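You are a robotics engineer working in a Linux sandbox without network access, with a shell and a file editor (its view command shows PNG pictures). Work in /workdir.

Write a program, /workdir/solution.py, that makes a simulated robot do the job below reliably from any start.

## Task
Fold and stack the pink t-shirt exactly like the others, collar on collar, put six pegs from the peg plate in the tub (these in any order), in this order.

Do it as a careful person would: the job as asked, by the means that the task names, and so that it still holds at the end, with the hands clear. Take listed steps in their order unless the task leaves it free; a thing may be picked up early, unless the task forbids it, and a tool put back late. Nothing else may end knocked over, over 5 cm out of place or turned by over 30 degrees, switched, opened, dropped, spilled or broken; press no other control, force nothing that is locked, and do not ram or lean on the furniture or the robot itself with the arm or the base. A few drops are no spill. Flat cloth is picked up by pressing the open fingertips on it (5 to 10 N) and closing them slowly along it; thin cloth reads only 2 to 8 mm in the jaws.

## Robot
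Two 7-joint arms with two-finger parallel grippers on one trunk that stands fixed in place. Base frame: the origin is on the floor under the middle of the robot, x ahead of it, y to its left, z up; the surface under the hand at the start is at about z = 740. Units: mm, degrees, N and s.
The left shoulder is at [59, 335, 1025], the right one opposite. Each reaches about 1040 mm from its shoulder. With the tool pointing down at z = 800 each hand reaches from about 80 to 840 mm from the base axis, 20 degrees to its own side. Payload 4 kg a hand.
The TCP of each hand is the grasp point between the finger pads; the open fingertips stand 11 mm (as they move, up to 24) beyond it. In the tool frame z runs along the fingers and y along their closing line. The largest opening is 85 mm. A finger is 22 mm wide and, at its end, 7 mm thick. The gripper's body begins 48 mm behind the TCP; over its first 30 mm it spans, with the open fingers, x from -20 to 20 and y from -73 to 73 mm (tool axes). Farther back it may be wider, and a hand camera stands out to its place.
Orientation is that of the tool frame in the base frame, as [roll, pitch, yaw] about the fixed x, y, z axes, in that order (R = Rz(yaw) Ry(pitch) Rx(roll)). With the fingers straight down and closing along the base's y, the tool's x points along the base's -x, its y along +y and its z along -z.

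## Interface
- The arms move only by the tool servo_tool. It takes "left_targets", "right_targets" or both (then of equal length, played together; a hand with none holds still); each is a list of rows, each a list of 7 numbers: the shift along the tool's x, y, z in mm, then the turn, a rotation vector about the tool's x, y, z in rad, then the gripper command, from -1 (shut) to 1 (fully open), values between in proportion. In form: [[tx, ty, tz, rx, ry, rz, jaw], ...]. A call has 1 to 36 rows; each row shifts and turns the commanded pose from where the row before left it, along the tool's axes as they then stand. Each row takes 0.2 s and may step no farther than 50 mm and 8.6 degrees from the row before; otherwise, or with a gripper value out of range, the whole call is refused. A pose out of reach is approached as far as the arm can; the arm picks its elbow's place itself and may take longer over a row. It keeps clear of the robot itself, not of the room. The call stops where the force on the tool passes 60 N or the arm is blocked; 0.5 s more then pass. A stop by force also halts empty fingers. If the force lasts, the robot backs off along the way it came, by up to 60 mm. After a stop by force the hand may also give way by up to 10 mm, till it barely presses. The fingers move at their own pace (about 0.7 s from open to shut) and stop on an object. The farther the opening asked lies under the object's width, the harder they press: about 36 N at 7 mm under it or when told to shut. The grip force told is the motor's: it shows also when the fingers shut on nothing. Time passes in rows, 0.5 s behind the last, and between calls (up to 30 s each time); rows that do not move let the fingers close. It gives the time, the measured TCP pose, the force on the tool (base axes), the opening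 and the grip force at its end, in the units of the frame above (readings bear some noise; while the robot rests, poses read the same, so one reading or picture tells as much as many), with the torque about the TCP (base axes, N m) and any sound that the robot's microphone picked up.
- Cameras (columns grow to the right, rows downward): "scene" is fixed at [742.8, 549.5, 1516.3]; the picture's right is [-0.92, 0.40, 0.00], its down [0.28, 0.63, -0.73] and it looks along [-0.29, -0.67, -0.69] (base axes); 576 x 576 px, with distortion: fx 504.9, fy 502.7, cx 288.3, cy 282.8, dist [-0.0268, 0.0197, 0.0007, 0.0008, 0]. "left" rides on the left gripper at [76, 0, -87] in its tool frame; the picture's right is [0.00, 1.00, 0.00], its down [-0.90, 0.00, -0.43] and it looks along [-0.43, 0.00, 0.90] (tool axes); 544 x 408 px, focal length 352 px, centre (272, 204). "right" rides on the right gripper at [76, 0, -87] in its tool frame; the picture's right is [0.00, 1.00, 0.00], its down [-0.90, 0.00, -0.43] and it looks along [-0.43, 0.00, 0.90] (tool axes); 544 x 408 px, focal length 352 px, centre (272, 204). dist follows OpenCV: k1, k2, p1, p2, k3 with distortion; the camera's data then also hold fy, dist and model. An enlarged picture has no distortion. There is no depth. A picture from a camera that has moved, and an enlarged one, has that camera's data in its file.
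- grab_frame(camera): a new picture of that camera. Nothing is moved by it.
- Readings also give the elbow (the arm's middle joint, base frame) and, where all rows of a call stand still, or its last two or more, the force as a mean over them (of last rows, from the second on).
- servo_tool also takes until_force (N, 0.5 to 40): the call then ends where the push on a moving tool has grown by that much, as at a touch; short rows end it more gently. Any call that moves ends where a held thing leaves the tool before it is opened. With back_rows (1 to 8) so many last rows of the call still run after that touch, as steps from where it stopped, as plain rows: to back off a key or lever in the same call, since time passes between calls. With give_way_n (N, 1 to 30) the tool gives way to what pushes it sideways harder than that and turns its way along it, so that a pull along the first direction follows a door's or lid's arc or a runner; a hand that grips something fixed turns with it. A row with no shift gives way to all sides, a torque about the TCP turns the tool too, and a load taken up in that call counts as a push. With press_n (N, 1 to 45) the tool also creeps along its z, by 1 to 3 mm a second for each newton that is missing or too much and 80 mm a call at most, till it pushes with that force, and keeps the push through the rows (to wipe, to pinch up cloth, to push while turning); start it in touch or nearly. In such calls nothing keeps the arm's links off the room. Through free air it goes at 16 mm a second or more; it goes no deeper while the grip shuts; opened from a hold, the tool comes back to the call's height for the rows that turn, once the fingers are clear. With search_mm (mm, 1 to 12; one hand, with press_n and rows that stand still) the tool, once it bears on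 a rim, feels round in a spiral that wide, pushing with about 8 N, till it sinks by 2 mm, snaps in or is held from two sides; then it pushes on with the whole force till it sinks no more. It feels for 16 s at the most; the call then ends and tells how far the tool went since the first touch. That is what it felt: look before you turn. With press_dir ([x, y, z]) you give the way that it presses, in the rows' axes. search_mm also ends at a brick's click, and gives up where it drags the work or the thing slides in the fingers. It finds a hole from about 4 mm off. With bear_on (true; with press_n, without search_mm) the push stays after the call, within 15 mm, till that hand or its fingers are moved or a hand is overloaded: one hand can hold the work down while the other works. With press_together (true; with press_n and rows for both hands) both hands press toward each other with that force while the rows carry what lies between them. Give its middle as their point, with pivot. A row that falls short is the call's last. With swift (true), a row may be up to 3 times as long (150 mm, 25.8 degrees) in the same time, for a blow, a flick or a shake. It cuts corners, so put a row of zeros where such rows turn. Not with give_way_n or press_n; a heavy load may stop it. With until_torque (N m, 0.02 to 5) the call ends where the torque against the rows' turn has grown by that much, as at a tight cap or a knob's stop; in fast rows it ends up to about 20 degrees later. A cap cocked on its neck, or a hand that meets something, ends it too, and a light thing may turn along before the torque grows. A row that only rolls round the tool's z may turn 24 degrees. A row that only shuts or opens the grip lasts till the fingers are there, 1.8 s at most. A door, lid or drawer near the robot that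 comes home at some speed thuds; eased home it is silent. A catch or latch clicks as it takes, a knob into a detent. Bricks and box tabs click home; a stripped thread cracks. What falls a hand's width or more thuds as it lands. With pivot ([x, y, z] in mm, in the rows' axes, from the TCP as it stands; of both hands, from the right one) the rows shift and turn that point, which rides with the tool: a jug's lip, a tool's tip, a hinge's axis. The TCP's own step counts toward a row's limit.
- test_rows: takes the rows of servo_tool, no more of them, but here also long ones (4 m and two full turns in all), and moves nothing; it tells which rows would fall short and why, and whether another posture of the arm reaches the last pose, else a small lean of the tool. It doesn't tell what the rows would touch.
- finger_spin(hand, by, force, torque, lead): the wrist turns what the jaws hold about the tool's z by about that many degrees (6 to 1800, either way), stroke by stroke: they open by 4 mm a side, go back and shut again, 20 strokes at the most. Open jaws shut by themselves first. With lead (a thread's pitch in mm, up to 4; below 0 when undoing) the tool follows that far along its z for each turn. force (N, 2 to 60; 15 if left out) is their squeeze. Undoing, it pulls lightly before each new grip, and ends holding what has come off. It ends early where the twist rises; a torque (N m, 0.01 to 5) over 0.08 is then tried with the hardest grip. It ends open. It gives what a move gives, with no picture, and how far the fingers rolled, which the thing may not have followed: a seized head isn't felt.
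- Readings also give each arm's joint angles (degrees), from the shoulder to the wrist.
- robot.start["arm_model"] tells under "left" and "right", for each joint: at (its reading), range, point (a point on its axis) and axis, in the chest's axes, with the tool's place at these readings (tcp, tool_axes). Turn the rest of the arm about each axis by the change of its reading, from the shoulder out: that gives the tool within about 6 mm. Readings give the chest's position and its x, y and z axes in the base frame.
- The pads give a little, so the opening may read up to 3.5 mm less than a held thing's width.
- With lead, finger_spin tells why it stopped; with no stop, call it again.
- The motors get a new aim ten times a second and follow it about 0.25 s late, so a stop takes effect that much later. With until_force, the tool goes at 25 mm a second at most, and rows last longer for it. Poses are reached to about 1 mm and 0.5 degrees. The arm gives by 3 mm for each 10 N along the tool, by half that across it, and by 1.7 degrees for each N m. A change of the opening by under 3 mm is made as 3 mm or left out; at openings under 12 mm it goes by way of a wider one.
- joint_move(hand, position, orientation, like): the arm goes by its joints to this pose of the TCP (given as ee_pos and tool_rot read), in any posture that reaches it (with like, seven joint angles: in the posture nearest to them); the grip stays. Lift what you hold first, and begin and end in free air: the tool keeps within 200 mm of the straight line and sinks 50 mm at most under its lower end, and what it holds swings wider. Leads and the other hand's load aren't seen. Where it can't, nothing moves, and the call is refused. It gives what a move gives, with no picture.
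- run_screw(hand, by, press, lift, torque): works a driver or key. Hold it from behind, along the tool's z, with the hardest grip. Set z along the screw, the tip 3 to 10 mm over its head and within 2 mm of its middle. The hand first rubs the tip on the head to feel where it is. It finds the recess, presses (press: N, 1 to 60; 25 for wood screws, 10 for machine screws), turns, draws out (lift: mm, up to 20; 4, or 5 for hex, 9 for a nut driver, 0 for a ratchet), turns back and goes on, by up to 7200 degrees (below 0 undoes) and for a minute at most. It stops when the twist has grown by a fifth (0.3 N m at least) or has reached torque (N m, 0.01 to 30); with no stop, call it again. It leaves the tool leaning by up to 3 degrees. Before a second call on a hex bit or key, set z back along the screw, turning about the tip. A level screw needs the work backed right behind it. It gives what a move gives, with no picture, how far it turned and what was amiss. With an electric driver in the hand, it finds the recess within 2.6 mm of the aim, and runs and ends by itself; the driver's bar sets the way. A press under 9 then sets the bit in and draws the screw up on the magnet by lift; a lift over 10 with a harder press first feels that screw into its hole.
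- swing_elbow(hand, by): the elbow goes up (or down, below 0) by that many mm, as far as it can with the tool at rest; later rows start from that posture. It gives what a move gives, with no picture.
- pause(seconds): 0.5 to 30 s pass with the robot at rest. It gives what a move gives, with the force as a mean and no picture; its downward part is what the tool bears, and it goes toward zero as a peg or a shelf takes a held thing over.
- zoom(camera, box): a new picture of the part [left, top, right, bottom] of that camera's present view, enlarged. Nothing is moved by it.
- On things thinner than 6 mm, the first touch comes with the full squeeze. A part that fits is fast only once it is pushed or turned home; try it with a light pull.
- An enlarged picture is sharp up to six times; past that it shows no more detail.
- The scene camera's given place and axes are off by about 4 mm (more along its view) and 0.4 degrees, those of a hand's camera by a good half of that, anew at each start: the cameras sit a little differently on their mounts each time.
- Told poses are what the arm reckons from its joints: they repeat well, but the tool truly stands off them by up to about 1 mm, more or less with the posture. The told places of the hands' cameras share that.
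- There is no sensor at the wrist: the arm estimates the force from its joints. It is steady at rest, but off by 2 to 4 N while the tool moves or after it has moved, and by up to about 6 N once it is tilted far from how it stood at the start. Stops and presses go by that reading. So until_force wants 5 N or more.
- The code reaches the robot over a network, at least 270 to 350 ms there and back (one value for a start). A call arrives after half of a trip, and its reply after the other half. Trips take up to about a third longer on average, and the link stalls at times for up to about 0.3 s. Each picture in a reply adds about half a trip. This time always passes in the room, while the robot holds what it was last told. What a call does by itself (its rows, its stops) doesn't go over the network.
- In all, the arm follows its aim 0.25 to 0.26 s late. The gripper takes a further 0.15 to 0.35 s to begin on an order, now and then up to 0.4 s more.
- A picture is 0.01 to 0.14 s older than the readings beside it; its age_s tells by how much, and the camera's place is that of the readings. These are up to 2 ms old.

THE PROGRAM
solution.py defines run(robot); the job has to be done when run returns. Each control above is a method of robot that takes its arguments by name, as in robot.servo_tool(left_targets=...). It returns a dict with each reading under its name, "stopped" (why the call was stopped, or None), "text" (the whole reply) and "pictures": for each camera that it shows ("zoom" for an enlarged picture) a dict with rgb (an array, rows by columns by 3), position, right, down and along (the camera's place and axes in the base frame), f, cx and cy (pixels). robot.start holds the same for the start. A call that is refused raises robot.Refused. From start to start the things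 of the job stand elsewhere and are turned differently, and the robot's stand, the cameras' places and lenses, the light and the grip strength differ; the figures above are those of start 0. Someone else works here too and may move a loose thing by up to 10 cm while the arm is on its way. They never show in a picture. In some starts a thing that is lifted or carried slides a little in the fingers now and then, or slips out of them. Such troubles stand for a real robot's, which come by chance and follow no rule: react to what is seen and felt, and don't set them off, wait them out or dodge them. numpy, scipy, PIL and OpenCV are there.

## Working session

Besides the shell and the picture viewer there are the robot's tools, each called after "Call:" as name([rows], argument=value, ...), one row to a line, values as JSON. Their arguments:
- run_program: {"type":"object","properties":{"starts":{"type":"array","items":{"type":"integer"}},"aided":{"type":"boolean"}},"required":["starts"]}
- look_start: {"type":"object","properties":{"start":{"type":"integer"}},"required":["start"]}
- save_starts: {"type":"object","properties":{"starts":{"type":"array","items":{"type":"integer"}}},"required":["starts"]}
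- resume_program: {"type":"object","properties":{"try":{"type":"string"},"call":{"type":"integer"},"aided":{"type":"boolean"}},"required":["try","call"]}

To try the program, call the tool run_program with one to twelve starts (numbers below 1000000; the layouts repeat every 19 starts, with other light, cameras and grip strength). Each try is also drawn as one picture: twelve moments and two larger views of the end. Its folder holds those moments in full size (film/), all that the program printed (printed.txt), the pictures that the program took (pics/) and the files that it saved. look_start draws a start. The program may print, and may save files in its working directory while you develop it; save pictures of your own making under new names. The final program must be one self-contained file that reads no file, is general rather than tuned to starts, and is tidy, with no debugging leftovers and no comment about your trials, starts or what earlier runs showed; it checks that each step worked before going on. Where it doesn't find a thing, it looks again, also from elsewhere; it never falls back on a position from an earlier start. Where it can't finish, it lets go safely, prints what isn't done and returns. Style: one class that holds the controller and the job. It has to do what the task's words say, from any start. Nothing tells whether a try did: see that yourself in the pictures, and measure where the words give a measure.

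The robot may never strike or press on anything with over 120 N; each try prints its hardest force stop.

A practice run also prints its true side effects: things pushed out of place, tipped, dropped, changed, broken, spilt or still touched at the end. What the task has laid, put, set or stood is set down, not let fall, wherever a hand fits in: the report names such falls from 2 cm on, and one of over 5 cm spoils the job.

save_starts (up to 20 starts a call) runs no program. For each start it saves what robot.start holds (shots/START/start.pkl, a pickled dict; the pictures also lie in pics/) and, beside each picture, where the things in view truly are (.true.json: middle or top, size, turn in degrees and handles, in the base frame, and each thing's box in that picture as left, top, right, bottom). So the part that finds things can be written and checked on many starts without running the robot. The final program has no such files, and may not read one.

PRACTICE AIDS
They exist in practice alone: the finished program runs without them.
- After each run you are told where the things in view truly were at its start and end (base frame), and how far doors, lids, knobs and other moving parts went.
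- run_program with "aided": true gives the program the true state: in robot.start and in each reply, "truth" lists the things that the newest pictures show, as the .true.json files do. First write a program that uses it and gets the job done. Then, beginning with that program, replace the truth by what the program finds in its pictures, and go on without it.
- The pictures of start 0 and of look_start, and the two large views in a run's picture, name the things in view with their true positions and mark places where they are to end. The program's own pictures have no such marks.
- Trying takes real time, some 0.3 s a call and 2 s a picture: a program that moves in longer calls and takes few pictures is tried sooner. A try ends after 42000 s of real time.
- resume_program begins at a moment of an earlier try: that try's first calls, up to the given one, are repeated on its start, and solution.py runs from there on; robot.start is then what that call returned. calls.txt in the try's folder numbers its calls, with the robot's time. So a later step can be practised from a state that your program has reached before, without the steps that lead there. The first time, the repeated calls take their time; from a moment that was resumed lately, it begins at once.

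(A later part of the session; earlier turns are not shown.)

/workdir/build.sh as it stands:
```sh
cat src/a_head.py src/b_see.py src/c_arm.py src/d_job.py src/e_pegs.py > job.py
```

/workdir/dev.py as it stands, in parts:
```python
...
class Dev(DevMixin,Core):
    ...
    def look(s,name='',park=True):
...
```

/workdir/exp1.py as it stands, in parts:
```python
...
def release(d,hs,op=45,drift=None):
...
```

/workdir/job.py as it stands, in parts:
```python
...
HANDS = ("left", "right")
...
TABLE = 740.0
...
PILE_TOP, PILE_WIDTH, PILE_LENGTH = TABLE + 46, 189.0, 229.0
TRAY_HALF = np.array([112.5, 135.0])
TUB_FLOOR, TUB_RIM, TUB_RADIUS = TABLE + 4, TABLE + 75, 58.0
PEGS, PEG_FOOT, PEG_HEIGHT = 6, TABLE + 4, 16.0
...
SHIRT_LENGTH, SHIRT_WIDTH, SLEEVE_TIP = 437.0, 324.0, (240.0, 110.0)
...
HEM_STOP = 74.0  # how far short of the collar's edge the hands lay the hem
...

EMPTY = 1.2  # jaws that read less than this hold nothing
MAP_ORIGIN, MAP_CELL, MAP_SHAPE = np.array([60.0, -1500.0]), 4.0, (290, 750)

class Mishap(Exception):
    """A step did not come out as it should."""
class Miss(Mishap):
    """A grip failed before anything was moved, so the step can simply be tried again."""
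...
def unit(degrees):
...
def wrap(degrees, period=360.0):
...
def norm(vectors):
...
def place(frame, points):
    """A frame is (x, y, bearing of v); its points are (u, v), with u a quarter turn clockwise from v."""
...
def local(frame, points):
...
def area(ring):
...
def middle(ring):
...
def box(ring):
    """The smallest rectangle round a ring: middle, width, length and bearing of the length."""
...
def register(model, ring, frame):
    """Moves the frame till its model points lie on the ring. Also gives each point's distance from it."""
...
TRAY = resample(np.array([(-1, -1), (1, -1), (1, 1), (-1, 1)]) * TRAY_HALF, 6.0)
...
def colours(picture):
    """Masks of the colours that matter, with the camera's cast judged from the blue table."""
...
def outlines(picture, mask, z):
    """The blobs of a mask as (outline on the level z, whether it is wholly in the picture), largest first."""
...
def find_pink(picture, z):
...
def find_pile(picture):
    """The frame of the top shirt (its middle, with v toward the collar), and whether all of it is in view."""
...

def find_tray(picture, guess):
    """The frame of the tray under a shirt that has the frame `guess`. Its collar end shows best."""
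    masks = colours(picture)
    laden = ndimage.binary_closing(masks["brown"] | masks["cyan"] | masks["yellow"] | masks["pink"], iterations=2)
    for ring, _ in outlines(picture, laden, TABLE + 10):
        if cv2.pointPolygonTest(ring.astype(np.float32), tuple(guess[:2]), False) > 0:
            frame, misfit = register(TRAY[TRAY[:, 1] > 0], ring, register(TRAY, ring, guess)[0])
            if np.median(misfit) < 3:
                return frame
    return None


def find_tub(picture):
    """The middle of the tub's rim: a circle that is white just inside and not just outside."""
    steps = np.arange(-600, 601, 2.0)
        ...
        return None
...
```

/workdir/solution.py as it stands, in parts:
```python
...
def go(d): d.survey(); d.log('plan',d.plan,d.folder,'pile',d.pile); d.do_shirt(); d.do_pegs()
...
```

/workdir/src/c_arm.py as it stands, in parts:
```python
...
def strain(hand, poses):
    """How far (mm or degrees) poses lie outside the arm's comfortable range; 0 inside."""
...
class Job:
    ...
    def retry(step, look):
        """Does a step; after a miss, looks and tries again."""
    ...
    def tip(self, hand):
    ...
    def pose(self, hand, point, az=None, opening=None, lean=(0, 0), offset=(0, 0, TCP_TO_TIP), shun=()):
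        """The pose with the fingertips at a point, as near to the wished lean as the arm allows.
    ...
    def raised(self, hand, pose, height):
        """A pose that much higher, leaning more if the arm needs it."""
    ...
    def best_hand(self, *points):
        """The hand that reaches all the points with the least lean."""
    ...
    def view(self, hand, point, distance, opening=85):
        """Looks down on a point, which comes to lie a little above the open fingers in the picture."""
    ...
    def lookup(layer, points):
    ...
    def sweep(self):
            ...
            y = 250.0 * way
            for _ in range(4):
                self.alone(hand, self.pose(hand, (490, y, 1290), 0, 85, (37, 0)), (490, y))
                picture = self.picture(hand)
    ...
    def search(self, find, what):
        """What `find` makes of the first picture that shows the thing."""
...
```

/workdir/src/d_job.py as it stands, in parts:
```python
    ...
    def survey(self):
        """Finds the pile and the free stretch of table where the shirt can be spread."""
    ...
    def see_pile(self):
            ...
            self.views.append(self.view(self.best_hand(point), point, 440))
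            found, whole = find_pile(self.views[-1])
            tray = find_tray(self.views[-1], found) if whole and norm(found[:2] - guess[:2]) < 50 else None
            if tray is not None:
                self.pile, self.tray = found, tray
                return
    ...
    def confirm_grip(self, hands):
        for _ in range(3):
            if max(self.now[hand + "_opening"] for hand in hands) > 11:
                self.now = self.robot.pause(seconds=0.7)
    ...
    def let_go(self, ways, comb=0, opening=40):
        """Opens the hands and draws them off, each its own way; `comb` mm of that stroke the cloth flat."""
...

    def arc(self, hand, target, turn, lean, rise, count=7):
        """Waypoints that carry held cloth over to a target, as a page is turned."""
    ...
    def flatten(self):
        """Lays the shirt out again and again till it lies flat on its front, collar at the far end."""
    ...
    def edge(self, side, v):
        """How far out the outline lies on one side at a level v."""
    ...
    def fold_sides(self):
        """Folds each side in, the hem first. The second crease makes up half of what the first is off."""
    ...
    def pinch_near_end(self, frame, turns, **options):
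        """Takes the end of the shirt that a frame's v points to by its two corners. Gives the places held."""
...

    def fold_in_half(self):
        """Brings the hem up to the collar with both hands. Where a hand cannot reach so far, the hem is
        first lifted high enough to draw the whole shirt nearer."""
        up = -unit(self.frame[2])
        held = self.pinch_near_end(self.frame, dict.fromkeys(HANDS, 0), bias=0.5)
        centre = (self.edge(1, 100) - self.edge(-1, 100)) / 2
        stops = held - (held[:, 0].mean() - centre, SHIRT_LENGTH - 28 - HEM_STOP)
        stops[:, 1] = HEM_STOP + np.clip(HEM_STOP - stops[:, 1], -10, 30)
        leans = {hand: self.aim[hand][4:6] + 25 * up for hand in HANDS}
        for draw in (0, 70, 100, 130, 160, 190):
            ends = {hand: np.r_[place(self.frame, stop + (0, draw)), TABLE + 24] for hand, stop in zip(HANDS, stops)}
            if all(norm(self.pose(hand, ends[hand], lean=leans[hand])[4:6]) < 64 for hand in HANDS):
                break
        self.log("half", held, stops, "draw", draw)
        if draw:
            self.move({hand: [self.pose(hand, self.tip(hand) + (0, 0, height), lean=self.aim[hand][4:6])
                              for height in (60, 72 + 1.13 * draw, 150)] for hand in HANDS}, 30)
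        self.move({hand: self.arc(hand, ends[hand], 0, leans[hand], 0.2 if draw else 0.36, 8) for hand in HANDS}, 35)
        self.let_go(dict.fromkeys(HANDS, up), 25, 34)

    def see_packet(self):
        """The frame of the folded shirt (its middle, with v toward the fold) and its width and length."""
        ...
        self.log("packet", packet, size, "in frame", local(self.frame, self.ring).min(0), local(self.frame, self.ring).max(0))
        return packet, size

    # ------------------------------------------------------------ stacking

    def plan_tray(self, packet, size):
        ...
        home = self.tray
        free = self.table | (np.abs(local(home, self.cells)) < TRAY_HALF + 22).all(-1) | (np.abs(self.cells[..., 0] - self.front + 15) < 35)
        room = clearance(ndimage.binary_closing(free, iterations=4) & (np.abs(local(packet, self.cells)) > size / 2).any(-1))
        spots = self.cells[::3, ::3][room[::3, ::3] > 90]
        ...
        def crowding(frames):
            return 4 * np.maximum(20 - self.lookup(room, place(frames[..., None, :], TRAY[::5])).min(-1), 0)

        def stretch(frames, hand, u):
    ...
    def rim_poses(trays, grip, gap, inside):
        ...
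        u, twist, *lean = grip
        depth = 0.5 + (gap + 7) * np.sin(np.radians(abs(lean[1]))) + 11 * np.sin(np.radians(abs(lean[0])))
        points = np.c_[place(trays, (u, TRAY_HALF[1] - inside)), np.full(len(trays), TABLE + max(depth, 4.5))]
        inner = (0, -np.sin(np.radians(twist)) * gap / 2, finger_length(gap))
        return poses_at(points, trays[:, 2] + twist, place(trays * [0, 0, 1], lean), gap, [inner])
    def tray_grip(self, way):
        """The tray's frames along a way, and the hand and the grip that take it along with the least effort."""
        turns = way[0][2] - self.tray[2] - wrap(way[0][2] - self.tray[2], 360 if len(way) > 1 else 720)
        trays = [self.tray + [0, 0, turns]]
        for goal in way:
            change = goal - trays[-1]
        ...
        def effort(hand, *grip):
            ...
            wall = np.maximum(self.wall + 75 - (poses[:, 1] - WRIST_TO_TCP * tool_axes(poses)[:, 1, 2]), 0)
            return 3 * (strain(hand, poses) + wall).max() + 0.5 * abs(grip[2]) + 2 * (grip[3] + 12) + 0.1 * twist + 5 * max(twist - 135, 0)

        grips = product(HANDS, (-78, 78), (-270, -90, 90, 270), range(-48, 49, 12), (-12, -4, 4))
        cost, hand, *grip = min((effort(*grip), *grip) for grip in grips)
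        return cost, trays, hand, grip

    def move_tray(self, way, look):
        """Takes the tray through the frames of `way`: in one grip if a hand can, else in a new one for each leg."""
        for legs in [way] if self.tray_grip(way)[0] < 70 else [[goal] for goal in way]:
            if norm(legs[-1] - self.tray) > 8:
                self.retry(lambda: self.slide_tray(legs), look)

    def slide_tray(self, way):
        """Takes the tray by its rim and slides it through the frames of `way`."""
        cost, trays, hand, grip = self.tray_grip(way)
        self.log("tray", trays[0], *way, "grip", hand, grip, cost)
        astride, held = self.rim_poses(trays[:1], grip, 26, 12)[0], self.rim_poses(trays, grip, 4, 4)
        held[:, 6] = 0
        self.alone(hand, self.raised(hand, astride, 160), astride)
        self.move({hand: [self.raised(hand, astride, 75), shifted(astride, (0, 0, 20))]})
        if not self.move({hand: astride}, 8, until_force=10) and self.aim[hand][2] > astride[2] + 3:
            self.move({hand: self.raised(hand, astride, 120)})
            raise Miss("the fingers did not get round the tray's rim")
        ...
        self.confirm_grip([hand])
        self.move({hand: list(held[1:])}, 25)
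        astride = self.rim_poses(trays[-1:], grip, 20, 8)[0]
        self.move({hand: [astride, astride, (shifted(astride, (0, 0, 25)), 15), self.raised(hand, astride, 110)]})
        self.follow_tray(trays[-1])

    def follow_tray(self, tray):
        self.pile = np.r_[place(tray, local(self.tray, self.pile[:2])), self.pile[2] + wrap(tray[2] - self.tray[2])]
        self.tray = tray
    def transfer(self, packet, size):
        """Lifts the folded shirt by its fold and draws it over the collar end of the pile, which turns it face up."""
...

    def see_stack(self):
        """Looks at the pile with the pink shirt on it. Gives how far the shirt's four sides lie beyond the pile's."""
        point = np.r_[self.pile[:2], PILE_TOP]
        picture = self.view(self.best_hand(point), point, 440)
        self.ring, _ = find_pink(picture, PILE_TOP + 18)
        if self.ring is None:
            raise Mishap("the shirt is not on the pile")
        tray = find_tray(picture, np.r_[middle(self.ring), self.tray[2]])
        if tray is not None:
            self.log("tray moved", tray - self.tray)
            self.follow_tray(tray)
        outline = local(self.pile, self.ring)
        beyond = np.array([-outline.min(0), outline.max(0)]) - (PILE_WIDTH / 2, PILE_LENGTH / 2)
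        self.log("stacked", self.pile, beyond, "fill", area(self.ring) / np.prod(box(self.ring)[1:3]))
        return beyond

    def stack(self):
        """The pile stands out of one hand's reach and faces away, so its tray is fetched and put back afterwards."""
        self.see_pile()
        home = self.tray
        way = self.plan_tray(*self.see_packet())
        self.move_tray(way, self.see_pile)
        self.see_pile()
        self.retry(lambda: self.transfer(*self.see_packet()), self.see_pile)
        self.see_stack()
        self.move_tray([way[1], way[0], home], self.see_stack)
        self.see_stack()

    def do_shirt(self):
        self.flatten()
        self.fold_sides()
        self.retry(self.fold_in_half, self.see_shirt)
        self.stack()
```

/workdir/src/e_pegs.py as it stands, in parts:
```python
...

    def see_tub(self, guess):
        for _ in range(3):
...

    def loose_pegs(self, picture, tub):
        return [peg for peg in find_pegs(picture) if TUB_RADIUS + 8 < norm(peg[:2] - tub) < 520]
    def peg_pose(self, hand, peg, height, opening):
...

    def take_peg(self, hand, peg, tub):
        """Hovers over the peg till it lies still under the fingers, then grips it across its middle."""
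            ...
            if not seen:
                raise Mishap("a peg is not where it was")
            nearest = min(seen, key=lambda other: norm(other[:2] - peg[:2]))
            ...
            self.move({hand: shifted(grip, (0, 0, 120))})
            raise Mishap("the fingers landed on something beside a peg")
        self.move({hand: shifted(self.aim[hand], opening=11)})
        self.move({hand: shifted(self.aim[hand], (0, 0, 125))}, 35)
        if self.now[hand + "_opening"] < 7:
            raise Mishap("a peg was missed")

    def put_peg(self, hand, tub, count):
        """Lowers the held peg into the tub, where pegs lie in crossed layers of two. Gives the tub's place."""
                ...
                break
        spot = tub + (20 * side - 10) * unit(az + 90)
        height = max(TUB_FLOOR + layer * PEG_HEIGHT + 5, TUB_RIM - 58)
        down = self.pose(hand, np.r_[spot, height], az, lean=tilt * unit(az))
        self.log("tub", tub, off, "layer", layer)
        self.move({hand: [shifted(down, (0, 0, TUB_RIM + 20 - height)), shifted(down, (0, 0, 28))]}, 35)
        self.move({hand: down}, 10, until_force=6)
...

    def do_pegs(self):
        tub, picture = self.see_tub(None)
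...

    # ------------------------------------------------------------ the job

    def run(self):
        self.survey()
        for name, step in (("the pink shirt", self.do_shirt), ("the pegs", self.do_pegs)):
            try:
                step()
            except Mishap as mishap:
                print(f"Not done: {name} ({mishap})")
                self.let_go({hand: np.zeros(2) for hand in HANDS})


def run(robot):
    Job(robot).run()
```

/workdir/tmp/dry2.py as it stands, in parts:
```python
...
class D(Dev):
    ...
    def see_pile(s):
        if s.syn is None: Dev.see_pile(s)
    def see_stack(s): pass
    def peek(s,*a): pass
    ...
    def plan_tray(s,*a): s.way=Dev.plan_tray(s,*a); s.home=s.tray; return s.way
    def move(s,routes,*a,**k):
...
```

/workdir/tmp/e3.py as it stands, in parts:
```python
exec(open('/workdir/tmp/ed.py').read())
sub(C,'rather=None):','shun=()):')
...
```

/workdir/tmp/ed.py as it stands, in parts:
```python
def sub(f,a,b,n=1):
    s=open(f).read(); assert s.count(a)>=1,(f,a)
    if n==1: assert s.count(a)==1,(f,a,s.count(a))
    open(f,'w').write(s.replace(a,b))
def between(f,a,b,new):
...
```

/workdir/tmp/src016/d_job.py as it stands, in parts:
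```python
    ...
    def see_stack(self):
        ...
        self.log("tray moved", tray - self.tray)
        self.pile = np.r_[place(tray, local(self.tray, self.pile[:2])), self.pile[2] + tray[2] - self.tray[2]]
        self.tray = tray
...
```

```bash
cd /workdir; grep -h "do_pegs.put_peg " runs/01[6-9]*/log.txt | grep -o " o[0-9.]*" | tr -d ' o' | sort -n | uniq -c | head -8; cat > tmp/e4.py <<'EOF'
exec(open('/workdir/tmp/ed.py').read())
# --- vision
between(B,'''def find_tray(''','''def find_tub(''','''def find_tray(picture, guess):
    """The frame of the tray under a shirt that has the frame `guess`. Its collar end shows best."""
    masks = colours(picture)
    laden = ndimage.binary_closing(masks["brown"] | masks["cyan"] | masks["yellow"] | masks["pink"], iterations=2)
    for (ring, _), turn in product(outlines(picture, laden, TABLE + 10), (0, -25, 25)):
        if cv2.pointPolygonTest(ring.astype(np.float32), tuple(guess[:2]), False) > 0:
            frame, misfit = register(TRAY[TRAY[:, 1] > 0], ring, register(TRAY, ring, guess + (0, 0, turn))[0])
            if np.median(misfit) < 3:
                return frame
    return None


''')
sub(D,'''            found, whole = find_pile(self.views[-1])
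''','''            found, whole = find_pile(self.views[-1])
            if found is not None:
                found[2] = guess[2] + wrap(found[2] - guess[2])
''')
# --- half fold
between(D,'''    def fold_in_half(self):''','''    def see_packet(''','''    def fold_in_half(self):
        """Brings the hem up to the collar with both hands, or as near to it as each can reach."""
        up = -unit(self.frame[2])
        held = self.pinch_near_end(self.frame, dict.fromkeys(HANDS, 0), bias=0.5)
        centre = np.mean([self.edge(1, v) - self.edge(-1, v) for v in (70, 100, 130)]) / 2
        routes = {}
        for hand, (u, v) in zip(HANDS, held - (held[:, 0].mean() - centre, 0)):
            stop, lean = HEM_STOP + np.clip(SHIRT_LENGTH - 28 - v, -10, 30), self.aim[hand][4:6] + 25 * up
            for short in range(0, 50, 7):
                end = np.r_[place(self.frame, (u, stop + short)), TABLE + 24]
                if norm(self.pose(hand, end, lean=lean)[4:6]) < 72:
                    break
            self.log("half", hand, u, v, stop, short)
            routes[hand] = self.arc(hand, end, 0, lean, 0.36, 8)
        self.move(routes, 35)
        self.let_go(dict.fromkeys(HANDS, up), 25, 34)

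''')
sub(D,'''        return packet, size

''','''        if not (np.abs(size - (PILE_WIDTH + 8, PILE_LENGTH + 4)) < 38).all():
            raise Mishap("the folded shirt has not the size of the others")
        return packet, size

''')
# --- tray
sub(D,'''        free = self.table | (np.abs(local(home, self.cells)) < TRAY_HALF + 22).all(-1) | (np.abs(self.cells[..., 0] - self.front + 15) < 35)
''','''        overhang = (self.cells[..., 0] > max(self.front - 88, 150)) & (self.cells[..., 0] < self.front + 20)
        free = self.table | overhang | (np.abs(local(home, self.cells)) < TRAY_HALF + 22).all(-1)
''')
sub(D,'''            return 4 * np.maximum(20 - self.lookup(room, place(frames[..., None, :], TRAY[::5])).min(-1), 0)
''','''            rims = place(frames[..., None, :], TRAY[::5])
            return 4 * np.maximum(20 - self.lookup(room, rims).min(-1), 0) + 0.7 * np.maximum(self.front - 25 - rims[..., 0].min(-1), 0)
''')
sub(D,'''        depth = 0.5 + (gap + 7) * np.sin(np.radians(abs(lean[1]))) + 11 * np.sin(np.radians(abs(lean[0])))
        points = np.c_[place(trays, (u, TRAY_HALF[1] - inside)), np.full(len(trays), TABLE + max(depth, 4.5))]
''','''        height = max(0.5 - (gap + 7) * np.sin(np.radians(lean[1])), 3) + max(11 * np.sin(np.radians(abs(lean[0]))), 1.5)
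        points = np.c_[place(trays, (u, TRAY_HALF[1] - inside)), np.full(len(trays), TABLE + height)]
''')
sub(D,'''        turns = way[0][2] - self.tray[2] - wrap(way[0][2] - self.tray[2], 360 if len(way) > 1 else 720)
        trays = [self.tray + [0, 0, turns]]
''','''        trays = [self.tray]
''')
between(D,'''            return 3 * (strain(hand, poses) + wall)''','''        cost, hand, *grip = min(''','''            u, _, sideways, inward = grip
            over_pile = max(inward - 4 + np.sign(u) * sideways / 3, 0) if inward > 4 else 0
            return (3 * (strain(hand, poses) + wall).max() + 0.5 * abs(sideways) + 2 * (inward + 12) + 20 * over_pile
                    + 0.1 * twist + 5 * max(twist - 135, 0))

        grips = product(HANDS, (-78, 78), (-270, -90, 90, 270), range(-48, 49, 12), (-12, -4, 4, 8, 12))
''')
between(D,'''    def move_tray(''','''    def slide_tray(''','''    def move_tray(self, way, look):
        """Takes the tray through the frames of `way`: in one grip if a hand can, else in a new one for each leg."""
        for leg in [way] if self.tray_grip(way)[0] < 70 else [[goal] for goal in way]:
            for near in (8, 22, 30, 40):
                misses = [norm((goal - self.tray) * (1, 1, 2)) for goal in leg]
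                if misses[-1] < near:
                    break
                try:
                    self.slide_tray(leg[np.argmin(misses):])
                except Mishap:
                    self.release()
                look()
            else:
                raise Mishap("the tray would not move")

''')
sub(D,'self.pile[2] + wrap(tray[2] - self.tray[2])]','self.pile[2] + tray[2] - self.tray[2]]')
sub(D,'''        self.move({hand: list(held[1:])}, 25)
''','''        self.follow_tray(trays[-1])
        self.move({hand: list(held[1:])}, 25)
''')
sub(D,'''self.raised(hand, astride, 110)]})
        self.follow_tray(trays[-1])
''','''self.raised(hand, astride, 110)]})
''')
between(D,'''    def see_stack(''',None,'''    def see_stack(self):
        """Looks at the tray once the pink shirt should be on it."""
        for distance in (440, 620):
            point = np.r_[self.pile[:2], PILE_TOP]
            picture = self.view(self.best_hand(point), point, distance)
            self.ring, _ = find_pink(picture, PILE_TOP + 18)
            for centre in [self.tray[:2]] + ([] if self.ring is None else [middle(self.ring)]):
                tray = find_tray(picture, np.r_[centre, self.tray[2]])
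                if tray is not None:
                    self.log("tray moved", tray - self.tray)
                    return self.follow_tray(tray)

    def check_stack(self):
        if self.ring is None:
            raise Mishap("the shirt is not on the pile")
        outline = local(self.pile, self.ring)
        beyond = np.array([-outline.min(0), outline.max(0)]) - (PILE_WIDTH / 2, PILE_LENGTH / 2)
        self.log("stacked", self.pile, beyond, "fill", area(self.ring) / np.prod(box(self.ring)[1:3]))
        if np.abs(beyond).max() > 33:
            raise Mishap("the shirt does not lie square on the pile")

    def stack(self):
        """The pile stands out of one hand's reach and faces away, so its tray is fetched and put back afterwards."""
        self.see_pile()
        home, way = self.tray, self.plan_tray(*self.see_packet())
        try:
            self.move_tray(way, self.see_pile)
            self.retry(lambda: self.transfer(*self.see_packet()), self.see_pile)
        except Mishap:
            self.release()
            raise
        finally:
            self.see_stack()
            self.move_tray([way[1], way[0], home] if abs(self.tray[2] - home[2]) > 30 else [home], self.see_stack)
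        self.check_stack()

    def do_shirt(self):
        self.flatten()
        self.fold_sides()
        self.retry(self.fold_in_half, self.see_shirt)
        self.stack()

''')
sub(D,'''    def arc(''','''    def release(self):
        """After a mishap: lowers whatever the hands still hold till it rests, and lets go."""
        laden = [hand for hand in HANDS if self.aim[hand][6] < 15 and self.now[hand + "_opening"] > EMPTY and self.tip(hand)[2] > TABLE + 40]
        if laden:
            with suppress(Mishap):
                self.move({hand: self.pose(hand, np.r_[self.tip(hand)[:2], TABLE + 15], lean=self.aim[hand][4:6]) for hand in laden}, until_force=8)
        self.let_go({hand: np.zeros(2) for hand in HANDS}, opening=30)

    def arc(''')
# --- pegs
sub(A,'''EMPTY = 1.2  # jaws that read less than this hold nothing
''','''EMPTY = 1.2  # shut jaws that read less than this hold nothing
PEG_GRIP, PEG_HELD = 11.0, 13.5  # the opening asked for a peg, and the least that is read with one in the jaws
''')
between(E,'''    def see_tub(''','''    def loose_pegs(''','''    def see_tub(self):
        guess = None
        for _ in range(3):
            point = np.r_[self.search(find_tub, "the tub"), TUB_RIM]
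            guess = find_tub(self.view(self.best_hand(point), point, 520))
            if guess is not None:
                return guess
            self.views.clear()
        raise Mishap("the tub was not found")

''')
sub(E,'''        guess = None
        for _ in range(3):
            point''','''        for _ in range(3):
            point''')
sub(E,'opening=11)','opening=PEG_GRIP)')
sub(E,'''        if self.now[hand + "_opening"] < 7:
            raise Mishap("a peg was missed")
''','''        self.check_peg(hand)
''')
sub(E,'''    def take_peg(''','''    def check_peg(self, hand):
        if self.now[hand + "_opening"] < PEG_HELD:
            raise Miss("the peg is not in the fingers")

    def take_peg(''')
sub(E,'raise Mishap("a peg is not where it was")','raise Miss("a peg is not where it was")')
sub(E,'raise Mishap("the fingers landed on something beside a peg")','raise Miss("the fingers landed on something beside a peg")')
between(E,'''        for _ in range(4):
            self.move({hand: self.pose(hand, np.r_[tub, TUB_RIM + 80]''','''        spot = tub +''','''        height = 80
        for _ in range(6):
            self.move({hand: self.pose(hand, np.r_[tub, TUB_RIM + height], az, lean=tilt * unit(az))})
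            self.check_peg(hand)
            seen = find_tub(self.picture(hand))
            if seen is not None and height == 80 and norm(seen - tub) < 20:
                break
            tub, height = (tub, min(height + 150, 380)) if seen is None else (seen, 80)
        else:
            self.move({hand: self.peg_pose(hand, peg, 125, PEG_GRIP)})
            raise Mishap("the tub was not found")
        tub = seen
''')
sub(E,'def put_peg(self, hand, tub, count):','def put_peg(self, hand, peg, tub, count):')
sub(E,'''        self.log("tub", tub, off, "layer", layer)
''','''        self.log("tub", tub, "layer", layer)
''')
between(E,'''    def do_pegs(''','''    # ------------------------------------------------------------ the job''','''    def see_pegs(self, row, tub):
        """The hand for the pegs at a place, and the pegs that it sees there, in the order of their row."""
        hand = self.best_hand(np.r_[row, PEG_FOOT], np.r_[tub, TUB_FLOOR])
        pegs = self.loose_pegs(self.view(hand, np.r_[row, PEG_FOOT], 520), tub)
        self.log("pegs", len(pegs), hand)
        return hand, sorted(pegs, key=lambda peg: peg[:2] @ unit(pegs[0][2] + 90))

    def do_pegs(self):
        """Goes on till six pegs are put in and none is seen lying outside the tub."""
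        tub, row, count = self.see_tub(), None, 0
        for _ in range(PEGS + 4):
            if row is None:
                row = self.search(lambda picture: self.loose_pegs(picture, tub) or None, f"peg number {count + 1}")[0][:2]
            hand, pegs = self.see_pegs(row, tub)
            if not pegs and count >= PEGS:
                return
            row = np.mean(pegs, 0)[:2] if pegs else None
            self.views.clear()
            try:
                for peg in pegs:
                    tub = self.put_peg(hand, self.take_peg(hand, peg, tub), tub, count)
                    count += 1
            except Miss as miss:
                self.log("MISHAP", miss)
        raise Mishap("some still lie outside the tub")

''')
sub(E,'''        self.check_peg(hand)

    def put_peg''','''        self.check_peg(hand)
        return peg

    def put_peg''')
between(E,'''    def run(self):''','''def run(robot)''','''    def run(self):
        for name, step in (("folding and stacking the pink shirt", self.do_shirt), ("putting the pegs in the tub", self.do_pegs)):
            try:
                step()
            except (Mishap, self.robot.Refused) as mishap:
                self.release()
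                print(f"Not done: {name} ({mishap})")


''')
sub(D,'''    def do_shirt(self):
''','''    def do_shirt(self):
        self.survey()
''')
EOF
python3 tmp/e4.py; sh build.sh; python3 -c "import job"; sed -i 's/\[l for l in L if l.startswith(.> half.)\]\[0\]\[-8:\]/[l[-6:] for l in L if l.startswith("> half")]/; s/def see_stack(s): pass/def see_stack(s): pass\n    def check_stack(s): pass/' tmp/dry2.py; timeout 570 python3 tmp/dry2.py 6 11 0 2>&1 | cut -c1-500; grep "> tray" /tmp/fake_start{6,11}/log.txt | cut -c1-200
```

```text
     44 
      3 15.7
      2 16.1
      2 16.3
      6 16.4
     13 16.7
     24 16.8
     12 16.9
6 r [ 828. -452.  188.]  right [-78 -90 24 12] 69  right [-78 90 0 4] 43  right [-78 90 0 -12] 3 {l[-78 -11 -68] r[-78 -30 -7]}  right [-78 90 0 -12] 3  right [-78 90 0 4] 43  right [-78 -90 24 12] 69 ['2 71 7', '2 71 0'] | fold_i.let_go:g82,s13,t69,l79
11 r [ 740. -500.  196.]  right [-78 -90 0 -12] 3  right [-78 90 -12 4] 132  right [-78 90 0 -12] 2 {l[-78 -12 -58] r[-78 -34 -7]}  right [-78 90 0 -12] 2  right [-78 90 -12 4] 132  right [-78 -90 0 -12] 3 ['2 71 0', '2 71 0'] | fold_i.let_go:g84,s8,t55,l68 stack.alone:g81,s0,t151,l68 stack.slide_:g560,s0,t151,l14
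0 r [ 748. -316.  180.]  right [-78 90 0 -12] 57 {l[-88 -6 -57] r[-88 -35 -1.11]}  right [-78 90 0 -12] 57 ['2 71 0', '2 71 0'] | stack.alone:g22,s0,t143,l57 stack.slide_:g560,s0,t143,l12
/tmp/fake_start6/log.txt:> tray plans [356 364 388]
/tmp/fake_start6/log.txt:> tray [590 -812 -16] [480 -720 -16] grip right [-78 -90 24 12] 69
/tmp/fake_start6/log.txt:> tray [480 -720 -16] [480 -720 -170] grip right [-78 90 0 4] 43
/tmp/fake_start6/log.txt:> tray [480 -720 -170] [456 -528 -170] grip right [-78 90 0 -12] 3
/tmp/fake_start6/log.txt:> tray [456 -528 -170] [480 -720 -170] grip right [-78 90 0 -12] 3
/tmp/fake_start6/log.txt:> tray [480 -720 -170] [480 -720 -16] grip right [-78 90 0 4] 43
/tmp/fake_start6/log.txt:> tray [480 -720 -16] [590 -812 -16] grip right [-78 -90 24 12] 69
/tmp/fake_start11/log.txt:> tray plans [269 314 339]
/tmp/fake_start11/log.txt:> tray [471 -897 23] [420 -804 23] grip right [-78 -90 0 -12] 3
/tmp/fake_start11/log.txt:> tray [420 -804 23] [420 -804 -170] grip right [-78 90 -12 4] 132
/tmp/fake_start11/log.txt:> tray [420 -804 -170] [360 -588 -170] grip right [-78 90 0 -12] 2
/tmp/fake_start11/log.txt:> tray [360 -588 -170] [420 -804 -170] grip right [-78 90 0 -12] 2
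/tmp/fake_start11/log.txt:> tray [420 -804 -170] [420 -804 23] grip right [-78 90 -12 4] 132
/tmp/fake_start11/log.txt:> tray [420 -804 23] [471 -897 23] grip right [-78 -90 0 -12] 3
```

View /workdir/tmp/v.png

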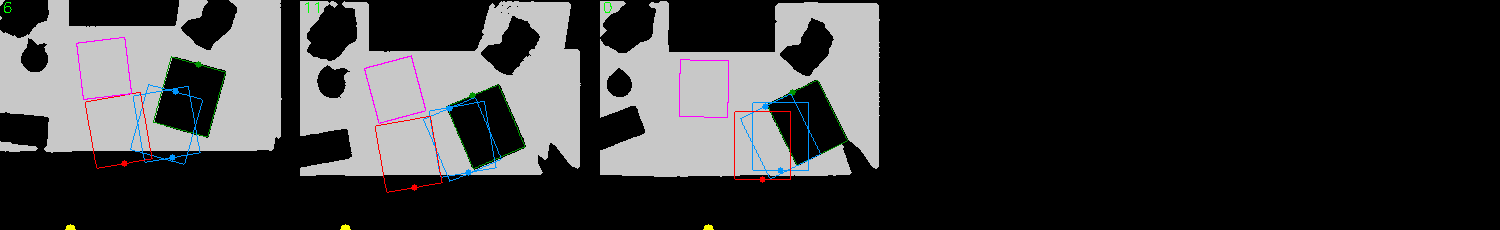

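```bash
cd /workdir; cat build.sh; wc -l src/*.py job.py devjob.py; cat solution.py; cat src/a_head.py
```

```text
cat src/a_head.py src/b_see.py src/c_arm.py src/d_job.py src/e_pegs.py > job.py
   140 src/a_head.py
   116 src/b_see.py
   269 src/c_arm.py
   504 src/d_job.py
   112 src/e_pegs.py
  1141 job.py
    59 devjob.py
  2341 total
import sys; sys.path.insert(0,'/workdir'); from devjob import *
def go(d): d.survey(); d.log('plan',d.plan,d.folder,'pile',d.pile); d.do_shirt(); d.do_pegs()
run=guard(go,lambda s:{'HEM_COMB':25 if s%19 in (1,3,5,8,15) else 0})
"""Folds the pink t-shirt, stacks it on the pile of folded shirts, then puts the six pegs in the tub.

The shirt is drawn out of its heap, spread by its sleeves, turned over by its hem so that it lies
flat on its front, folded in from both sides, folded in half, and laid on the pile collar up.
Lengths are in mm and angles in degrees, in the robot's base frame.
"""
import re
from contextlib import suppress
from itertools import product

import cv2
import numpy as np
from scipy import ndimage
from scipy.optimize import least_squares
from scipy.spatial import cKDTree
from scipy.spatial.transform import Rotation

HANDS = ("left", "right")
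SIDE = {"left": 1, "right": -1}
SHOULDER = {"left": np.array([59.0, 335.0, 1025.0]), "right": np.array([59.0, -335.0, 1025.0])}
UPPER_ARM, FOREARM, WRIST_TO_TCP, TCP_TO_TIP = 421.0, 314.0, 310.0, 24.2
HAND_BALLS = np.array([(80, 0, -90, 28), (0, 0, -80, 42), (0, 0, -180, 50), (0, 0, -310, 60), (0, 42, -45, 24), (0, -42, -45, 24)])

TABLE = 740.0
HEAP_TOP = TABLE + 111
PILE_TOP, PILE_WIDTH, PILE_LENGTH = TABLE + 46, 189.0, 229.0
TRAY_HALF = np.array([112.5, 135.0])
TUB_FLOOR, TUB_RIM, TUB_RADIUS = TABLE + 4, TABLE + 75, 58.0
PEGS, PEG_FOOT, PEG_HEIGHT = 6, TABLE + 4, 16.0

# Half the outline of the flat shirt: u across from its middle, v down from the collar.
HALF_SHIRT = np.array([(0, 13), (51, 0), (62, 13), (135, 44), (247, 114), (198, 195), (162, 185), (162, 437), (0, 437)], float)
SHIRT_LENGTH, SHIRT_WIDTH, SLEEVE_TIP = 437.0, 324.0, (240.0, 110.0)
CREASE = 88.0  # how far from the shirt's middle its sides are folded in
HEM_SLACK = -4.0
SLEEVE_PULL = 22.0
HEM_STOP = 74.0  # how far short of the collar's edge the hands lay the hem
HEM_COMB = 0
STACK_END = 33

# Ways of two hands that lay hanging cloth: v, height, and how far the fingers lean toward the cloth.
SLEEVE_LAY = [(110, 420, 30), (45, 385, 45), (85, 305, 45), (240, 135, 25), (385, 40, 0), (415, 14, 0)]
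HEM_LAY = [(-15, 470, 30), (-15, 428, 45), (15, 408, 45), (28, 355, 45), (196, 156, 25), (378, 36, 0), (416, 8, 0)]
STACK_LAY = [(245, 190, 0), (190, 172, 0), (100, 105, 17), (40, 52, 31), (0, 14, 35)]

EMPTY = 1.2  # shut jaws that read less than this hold nothing
PEG_GRIP, PEG_HELD = 11.0, 13.5  # the opening asked for a peg, and the least that is read with one in the jaws
MAP_ORIGIN, MAP_CELL, MAP_SHAPE = np.array([60.0, -1500.0]), 4.0, (290, 750)


class Mishap(Exception):
    """A step did not come out as it should."""


class Miss(Mishap):
    """A grip failed before anything was moved, so the step can simply be tried again."""


# ---------------------------------------------------------------- plane geometry

def unit(degrees):
    return np.stack([np.cos(np.radians(degrees)), np.sin(np.radians(degrees))], -1)


def bearing(vector):
    return float(np.degrees(np.arctan2(vector[1], vector[0])))


def wrap(degrees, period=360.0):
    return (degrees + period / 2) % period - period / 2


def norm(vectors):
    return np.linalg.norm(vectors, axis=-1)


def place(frame, points):
    """A frame is (x, y, bearing of v); its points are (u, v), with u a quarter turn clockwise from v."""
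    points = np.asarray(points, float)
    return frame[..., :2] + points[..., :1] * unit(frame[..., 2] - 90) + points[..., 1:] * unit(frame[..., 2])


def local(frame, points):
    return (np.asarray(points, float) - frame[:2]) @ unit(frame[2] - np.array([90, 0])).T


def heading(frame, way):
    return bearing(place(frame, way) - frame[:2])


def resample(ring, step):
    ring = np.vstack([ring, ring[:1]])
    way = np.r_[0, np.cumsum(norm(np.diff(ring, axis=0)))]
    at = np.arange(0, way[-1], step)
    return np.c_[np.interp(at, way, ring[:, 0]), np.interp(at, way, ring[:, 1])]


def area(ring):
    return cv2.contourArea(ring.astype(np.float32))


def middle(ring):
    moments = cv2.moments(ring.astype(np.float32))
    return np.array([moments["m10"], moments["m01"]]) / moments["m00"]


def box(ring):
    """The smallest rectangle round a ring: middle, width, length and bearing of the length."""
    centre, (a, b), angle = cv2.minAreaRect(ring.astype(np.float32))
    return np.array(centre), min(a, b), max(a, b), angle if a > b else angle + 90


def corner(ring, way, among=None):
    """The ring's farthest point along `way`, and the unit vector from there into the ring."""
    tip = (ring if among is None else ring[among])[np.argmax((ring if among is None else ring[among]) @ way)]
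    inward = ring[norm(ring - tip) < 35].mean(0) - tip
    return tip, inward / max(norm(inward), 1e-6)


def register(model, ring, frame):
    """Moves the frame till its model points lie on the ring. Also gives each point's distance from it."""
    tree = cKDTree(ring)
    for scale in (15.0, 3.0):
        fit = least_squares(lambda d: tree.query(place(frame + d - 100, model))[0], np.full(3, 100.0),
                            loss="cauchy", f_scale=scale, diff_step=0.004, x_scale=[1, 1, 0.3], max_nfev=25)
        frame = frame + fit.x - 100
    return frame, tree.query(place(frame, model))[0]


SHIRT = resample(np.vstack([HALF_SHIRT, HALF_SHIRT[::-1] * [-1, 1]]), 8.0)
TRAY = resample(np.array([(-1, -1), (1, -1), (1, 1), (-1, 1)]) * TRAY_HALF, 6.0)


def fit_shirt(ring):
    tree = cKDTree(ring)
    frames = [np.r_[middle(ring) - middle(SHIRT)[1] * unit(turn), turn] for turn in range(0, 360, 10)]
    frames.sort(key=lambda frame: np.minimum(tree.query(place(frame, SHIRT))[0], 40).mean())
    return min((register(SHIRT, ring, frame) for frame in frames[:2]), key=lambda fit: np.minimum(fit[1], 40).mean())
```

```bash
cd /workdir; cat src/b_see.py
```

```text
# ---------------------------------------------------------------- pictures

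def ground(picture, pixels, z):
    """Where the rays through these pixels (column, row) meet the level z."""
    flat = (np.asarray(pixels, float) + 0.5 - [picture["cx"], picture["cy"]]) / picture["f"]
    rays = flat[:, :1] * picture["right"] + flat[:, 1:] * picture["down"] + picture["along"]
    eye = np.asarray(picture["position"], float)
    return eye[:2] + rays[:, :2] * ((z - eye[2]) / np.minimum(rays[:, 2], -0.05))[:, None]


def sample(picture, layer, points, z):
    """The values of a per-pixel layer at a grid of places (x, y) on the level z; 0 outside the picture."""
    rays = np.dstack([points, np.full(points.shape[:2], z)]) - picture["position"]
    scale = picture["f"] / np.maximum(rays @ picture["along"], 1e-3)
    columns = np.clip(rays @ picture["right"] * scale + picture["cx"] - 0.5, -9, 9999).astype(np.float32)
    rows = np.clip(rays @ picture["down"] * scale + picture["cy"] - 0.5, -9, 9999).astype(np.float32)
    return cv2.remap(layer.astype(np.float32), columns, rows, cv2.INTER_LINEAR)


def colours(picture):
    """Masks of the colours that matter, with the camera's cast judged from the blue table."""
    rgb = cv2.GaussianBlur(picture["rgb"].astype(np.float32), (0, 0), 0.7)
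    red, green, blue = np.moveaxis(np.log(rgb + 4), -1, 0)
    warm, purple = red - blue, red + blue - 2 * green
    if (warm < -0.25).mean() > 0.05:
        purple = purple - np.clip(np.median(purple[warm < -0.25]), -0.12, 0.06)
    lit = rgb.max(-1) > 45
    masks = {
        "table": (warm < -0.15) & (np.abs(purple) < 0.085),
        "pink": (purple > 0.28) & (red - green < 0.95) & (red - green > 0.16) & (blue - green > -0.12),
        "cyan": (warm < -0.06) & (purple < -0.075) & lit,
        "brown": (warm > 0.3) & (purple < 0.28),
        "yellow": (warm > 0.2) & (purple < -0.05 - 0.3 * warm) & lit,
        "white": (warm > -0.13) & (warm < 0.33) & (np.abs(purple) < 0.13) & (rgb.max(-1) > 70),
    }
    return {name: mask if name == "yellow" else ndimage.binary_opening(mask) for name, mask in masks.items()}


def outlines(picture, mask, z):
    """The blobs of a mask as (outline on the level z, whether it is wholly in the picture), largest first."""
    found = []
    for pixels in cv2.findContours(mask.astype(np.uint8), cv2.RETR_EXTERNAL, cv2.CHAIN_APPROX_NONE)[0]:
        if cv2.contourArea(pixels) >= 40:
            pixels = pixels[:, 0]
            whole = pixels.min() > 2 and (pixels.max(0) < np.array(mask.shape[::-1]) - 3).all()
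            smooth = ndimage.gaussian_filter1d(pixels.astype(float), 1.2, axis=0, mode="wrap")
            found.append((resample(ground(picture, smooth, z), 1.0), bool(whole)))
    return sorted(found, key=lambda blob: -area(blob[0]))


def find_pink(picture, z):
    blobs = outlines(picture, colours(picture)["pink"], z)
    return blobs[0] if blobs and area(blobs[0][0]) > 6000 else (None, False)


def find_pile(picture):
    """The frame of the top shirt (its middle, with v toward the collar), and whether all of it is in view."""
    cyan = colours(picture)["cyan"]
    for ring, whole in outlines(picture, cyan, PILE_TOP - 5):
        centre, width, length, along = box(ring)
        if area(ring) < 9000 or length > 1.25 * PILE_LENGTH:
            continue
        grid = np.stack(np.meshgrid(np.arange(-60, 61, 2.0), np.arange(25, 96, 2.0)), -1)
        shade = cv2.GaussianBlur(np.log(picture["rgb"][..., 1] + 4.0), (0, 0), 1.0)
        creases = []
        for end in (grid, -grid):
            points = place(np.r_[centre, along], end)
            inside = ndimage.binary_erosion(sample(picture, cyan, points, PILE_TOP) > 0.5, iterations=6, border_value=1)
            lines = np.abs(ndimage.gaussian_laplace(sample(picture, shade, points, PILE_TOP), 2.0))
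            creases.append((lines * inside).sum() / (inside.sum() + 1))
        frame = np.r_[centre, wrap(along + (180 if creases[1] > creases[0] else 0))]
        return frame, whole and area(ring) > 0.75 * PILE_WIDTH * PILE_LENGTH
    return None, False


def find_tray(picture, guess):
    """The frame of the tray under a shirt that has the frame `guess`. Its collar end shows best."""
    masks = colours(picture)
    laden = ndimage.binary_closing(masks["brown"] | masks["cyan"] | masks["yellow"] | masks["pink"], iterations=2)
    for (ring, _), turn in product(outlines(picture, laden, TABLE + 10), (0, -25, 25)):
        if cv2.pointPolygonTest(ring.astype(np.float32), tuple(guess[:2]), False) > 0:
            frame, misfit = register(TRAY[TRAY[:, 1] > 0], ring, register(TRAY, ring, guess + (0, 0, turn))[0])
            if np.median(misfit) < 3:
                return frame
    return None


def find_tub(picture):
    """The middle of the tub's rim: a circle that is white just inside and not just outside."""
    steps = np.arange(-600, 601, 2.0)
    grid = np.stack(np.meshgrid(steps, steps, indexing="ij"), -1) + np.asarray(picture["position"][:2])
    white = sample(picture, colours(picture)["white"], grid, TUB_RIM)
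    radii = 2 * np.hypot(*np.mgrid[-36:37, -36:37]) - TUB_RADIUS
    inner, outer = (radii > -7) & (radii < 0), (radii > 1) & (radii < 8)
    score = cv2.filter2D(white, -1, (inner / inner.sum() - outer / outer.sum()).astype(np.float32))
    best = np.unravel_index(np.argmax(score), score.shape)
    if score[best] < 0.53:
        return None
    return grid[(score > 0.9 * score[best]) & (norm(grid - grid[best]) < 12)].mean(0)


def find_pegs(picture):
    """Yellow things of a peg's size, each as a frame with v along it."""
    pegs = []
    for ring, whole in outlines(picture, colours(picture)["yellow"], PEG_FOOT + 0.6 * PEG_HEIGHT):
        hull = resample(cv2.convexHull(ring.astype(np.float32))[:, 0].astype(float), 1.0)
        if not whole or len(hull) < 130:
            continue
        moments = cv2.moments(hull.astype(np.float32))
        frame = np.r_[middle(hull), bearing((moments["mu20"] - moments["mu02"], 2 * moments["mu11"])) / 2]
        u, v = local(frame, hull).T
        if 62 < np.ptp(v) < 92 and 11 < np.ptp(u) < 38:
            pegs.append(np.r_[place(frame, (0, (v.min() + v.max()) / 2)), frame[2]])
    return pegs
```

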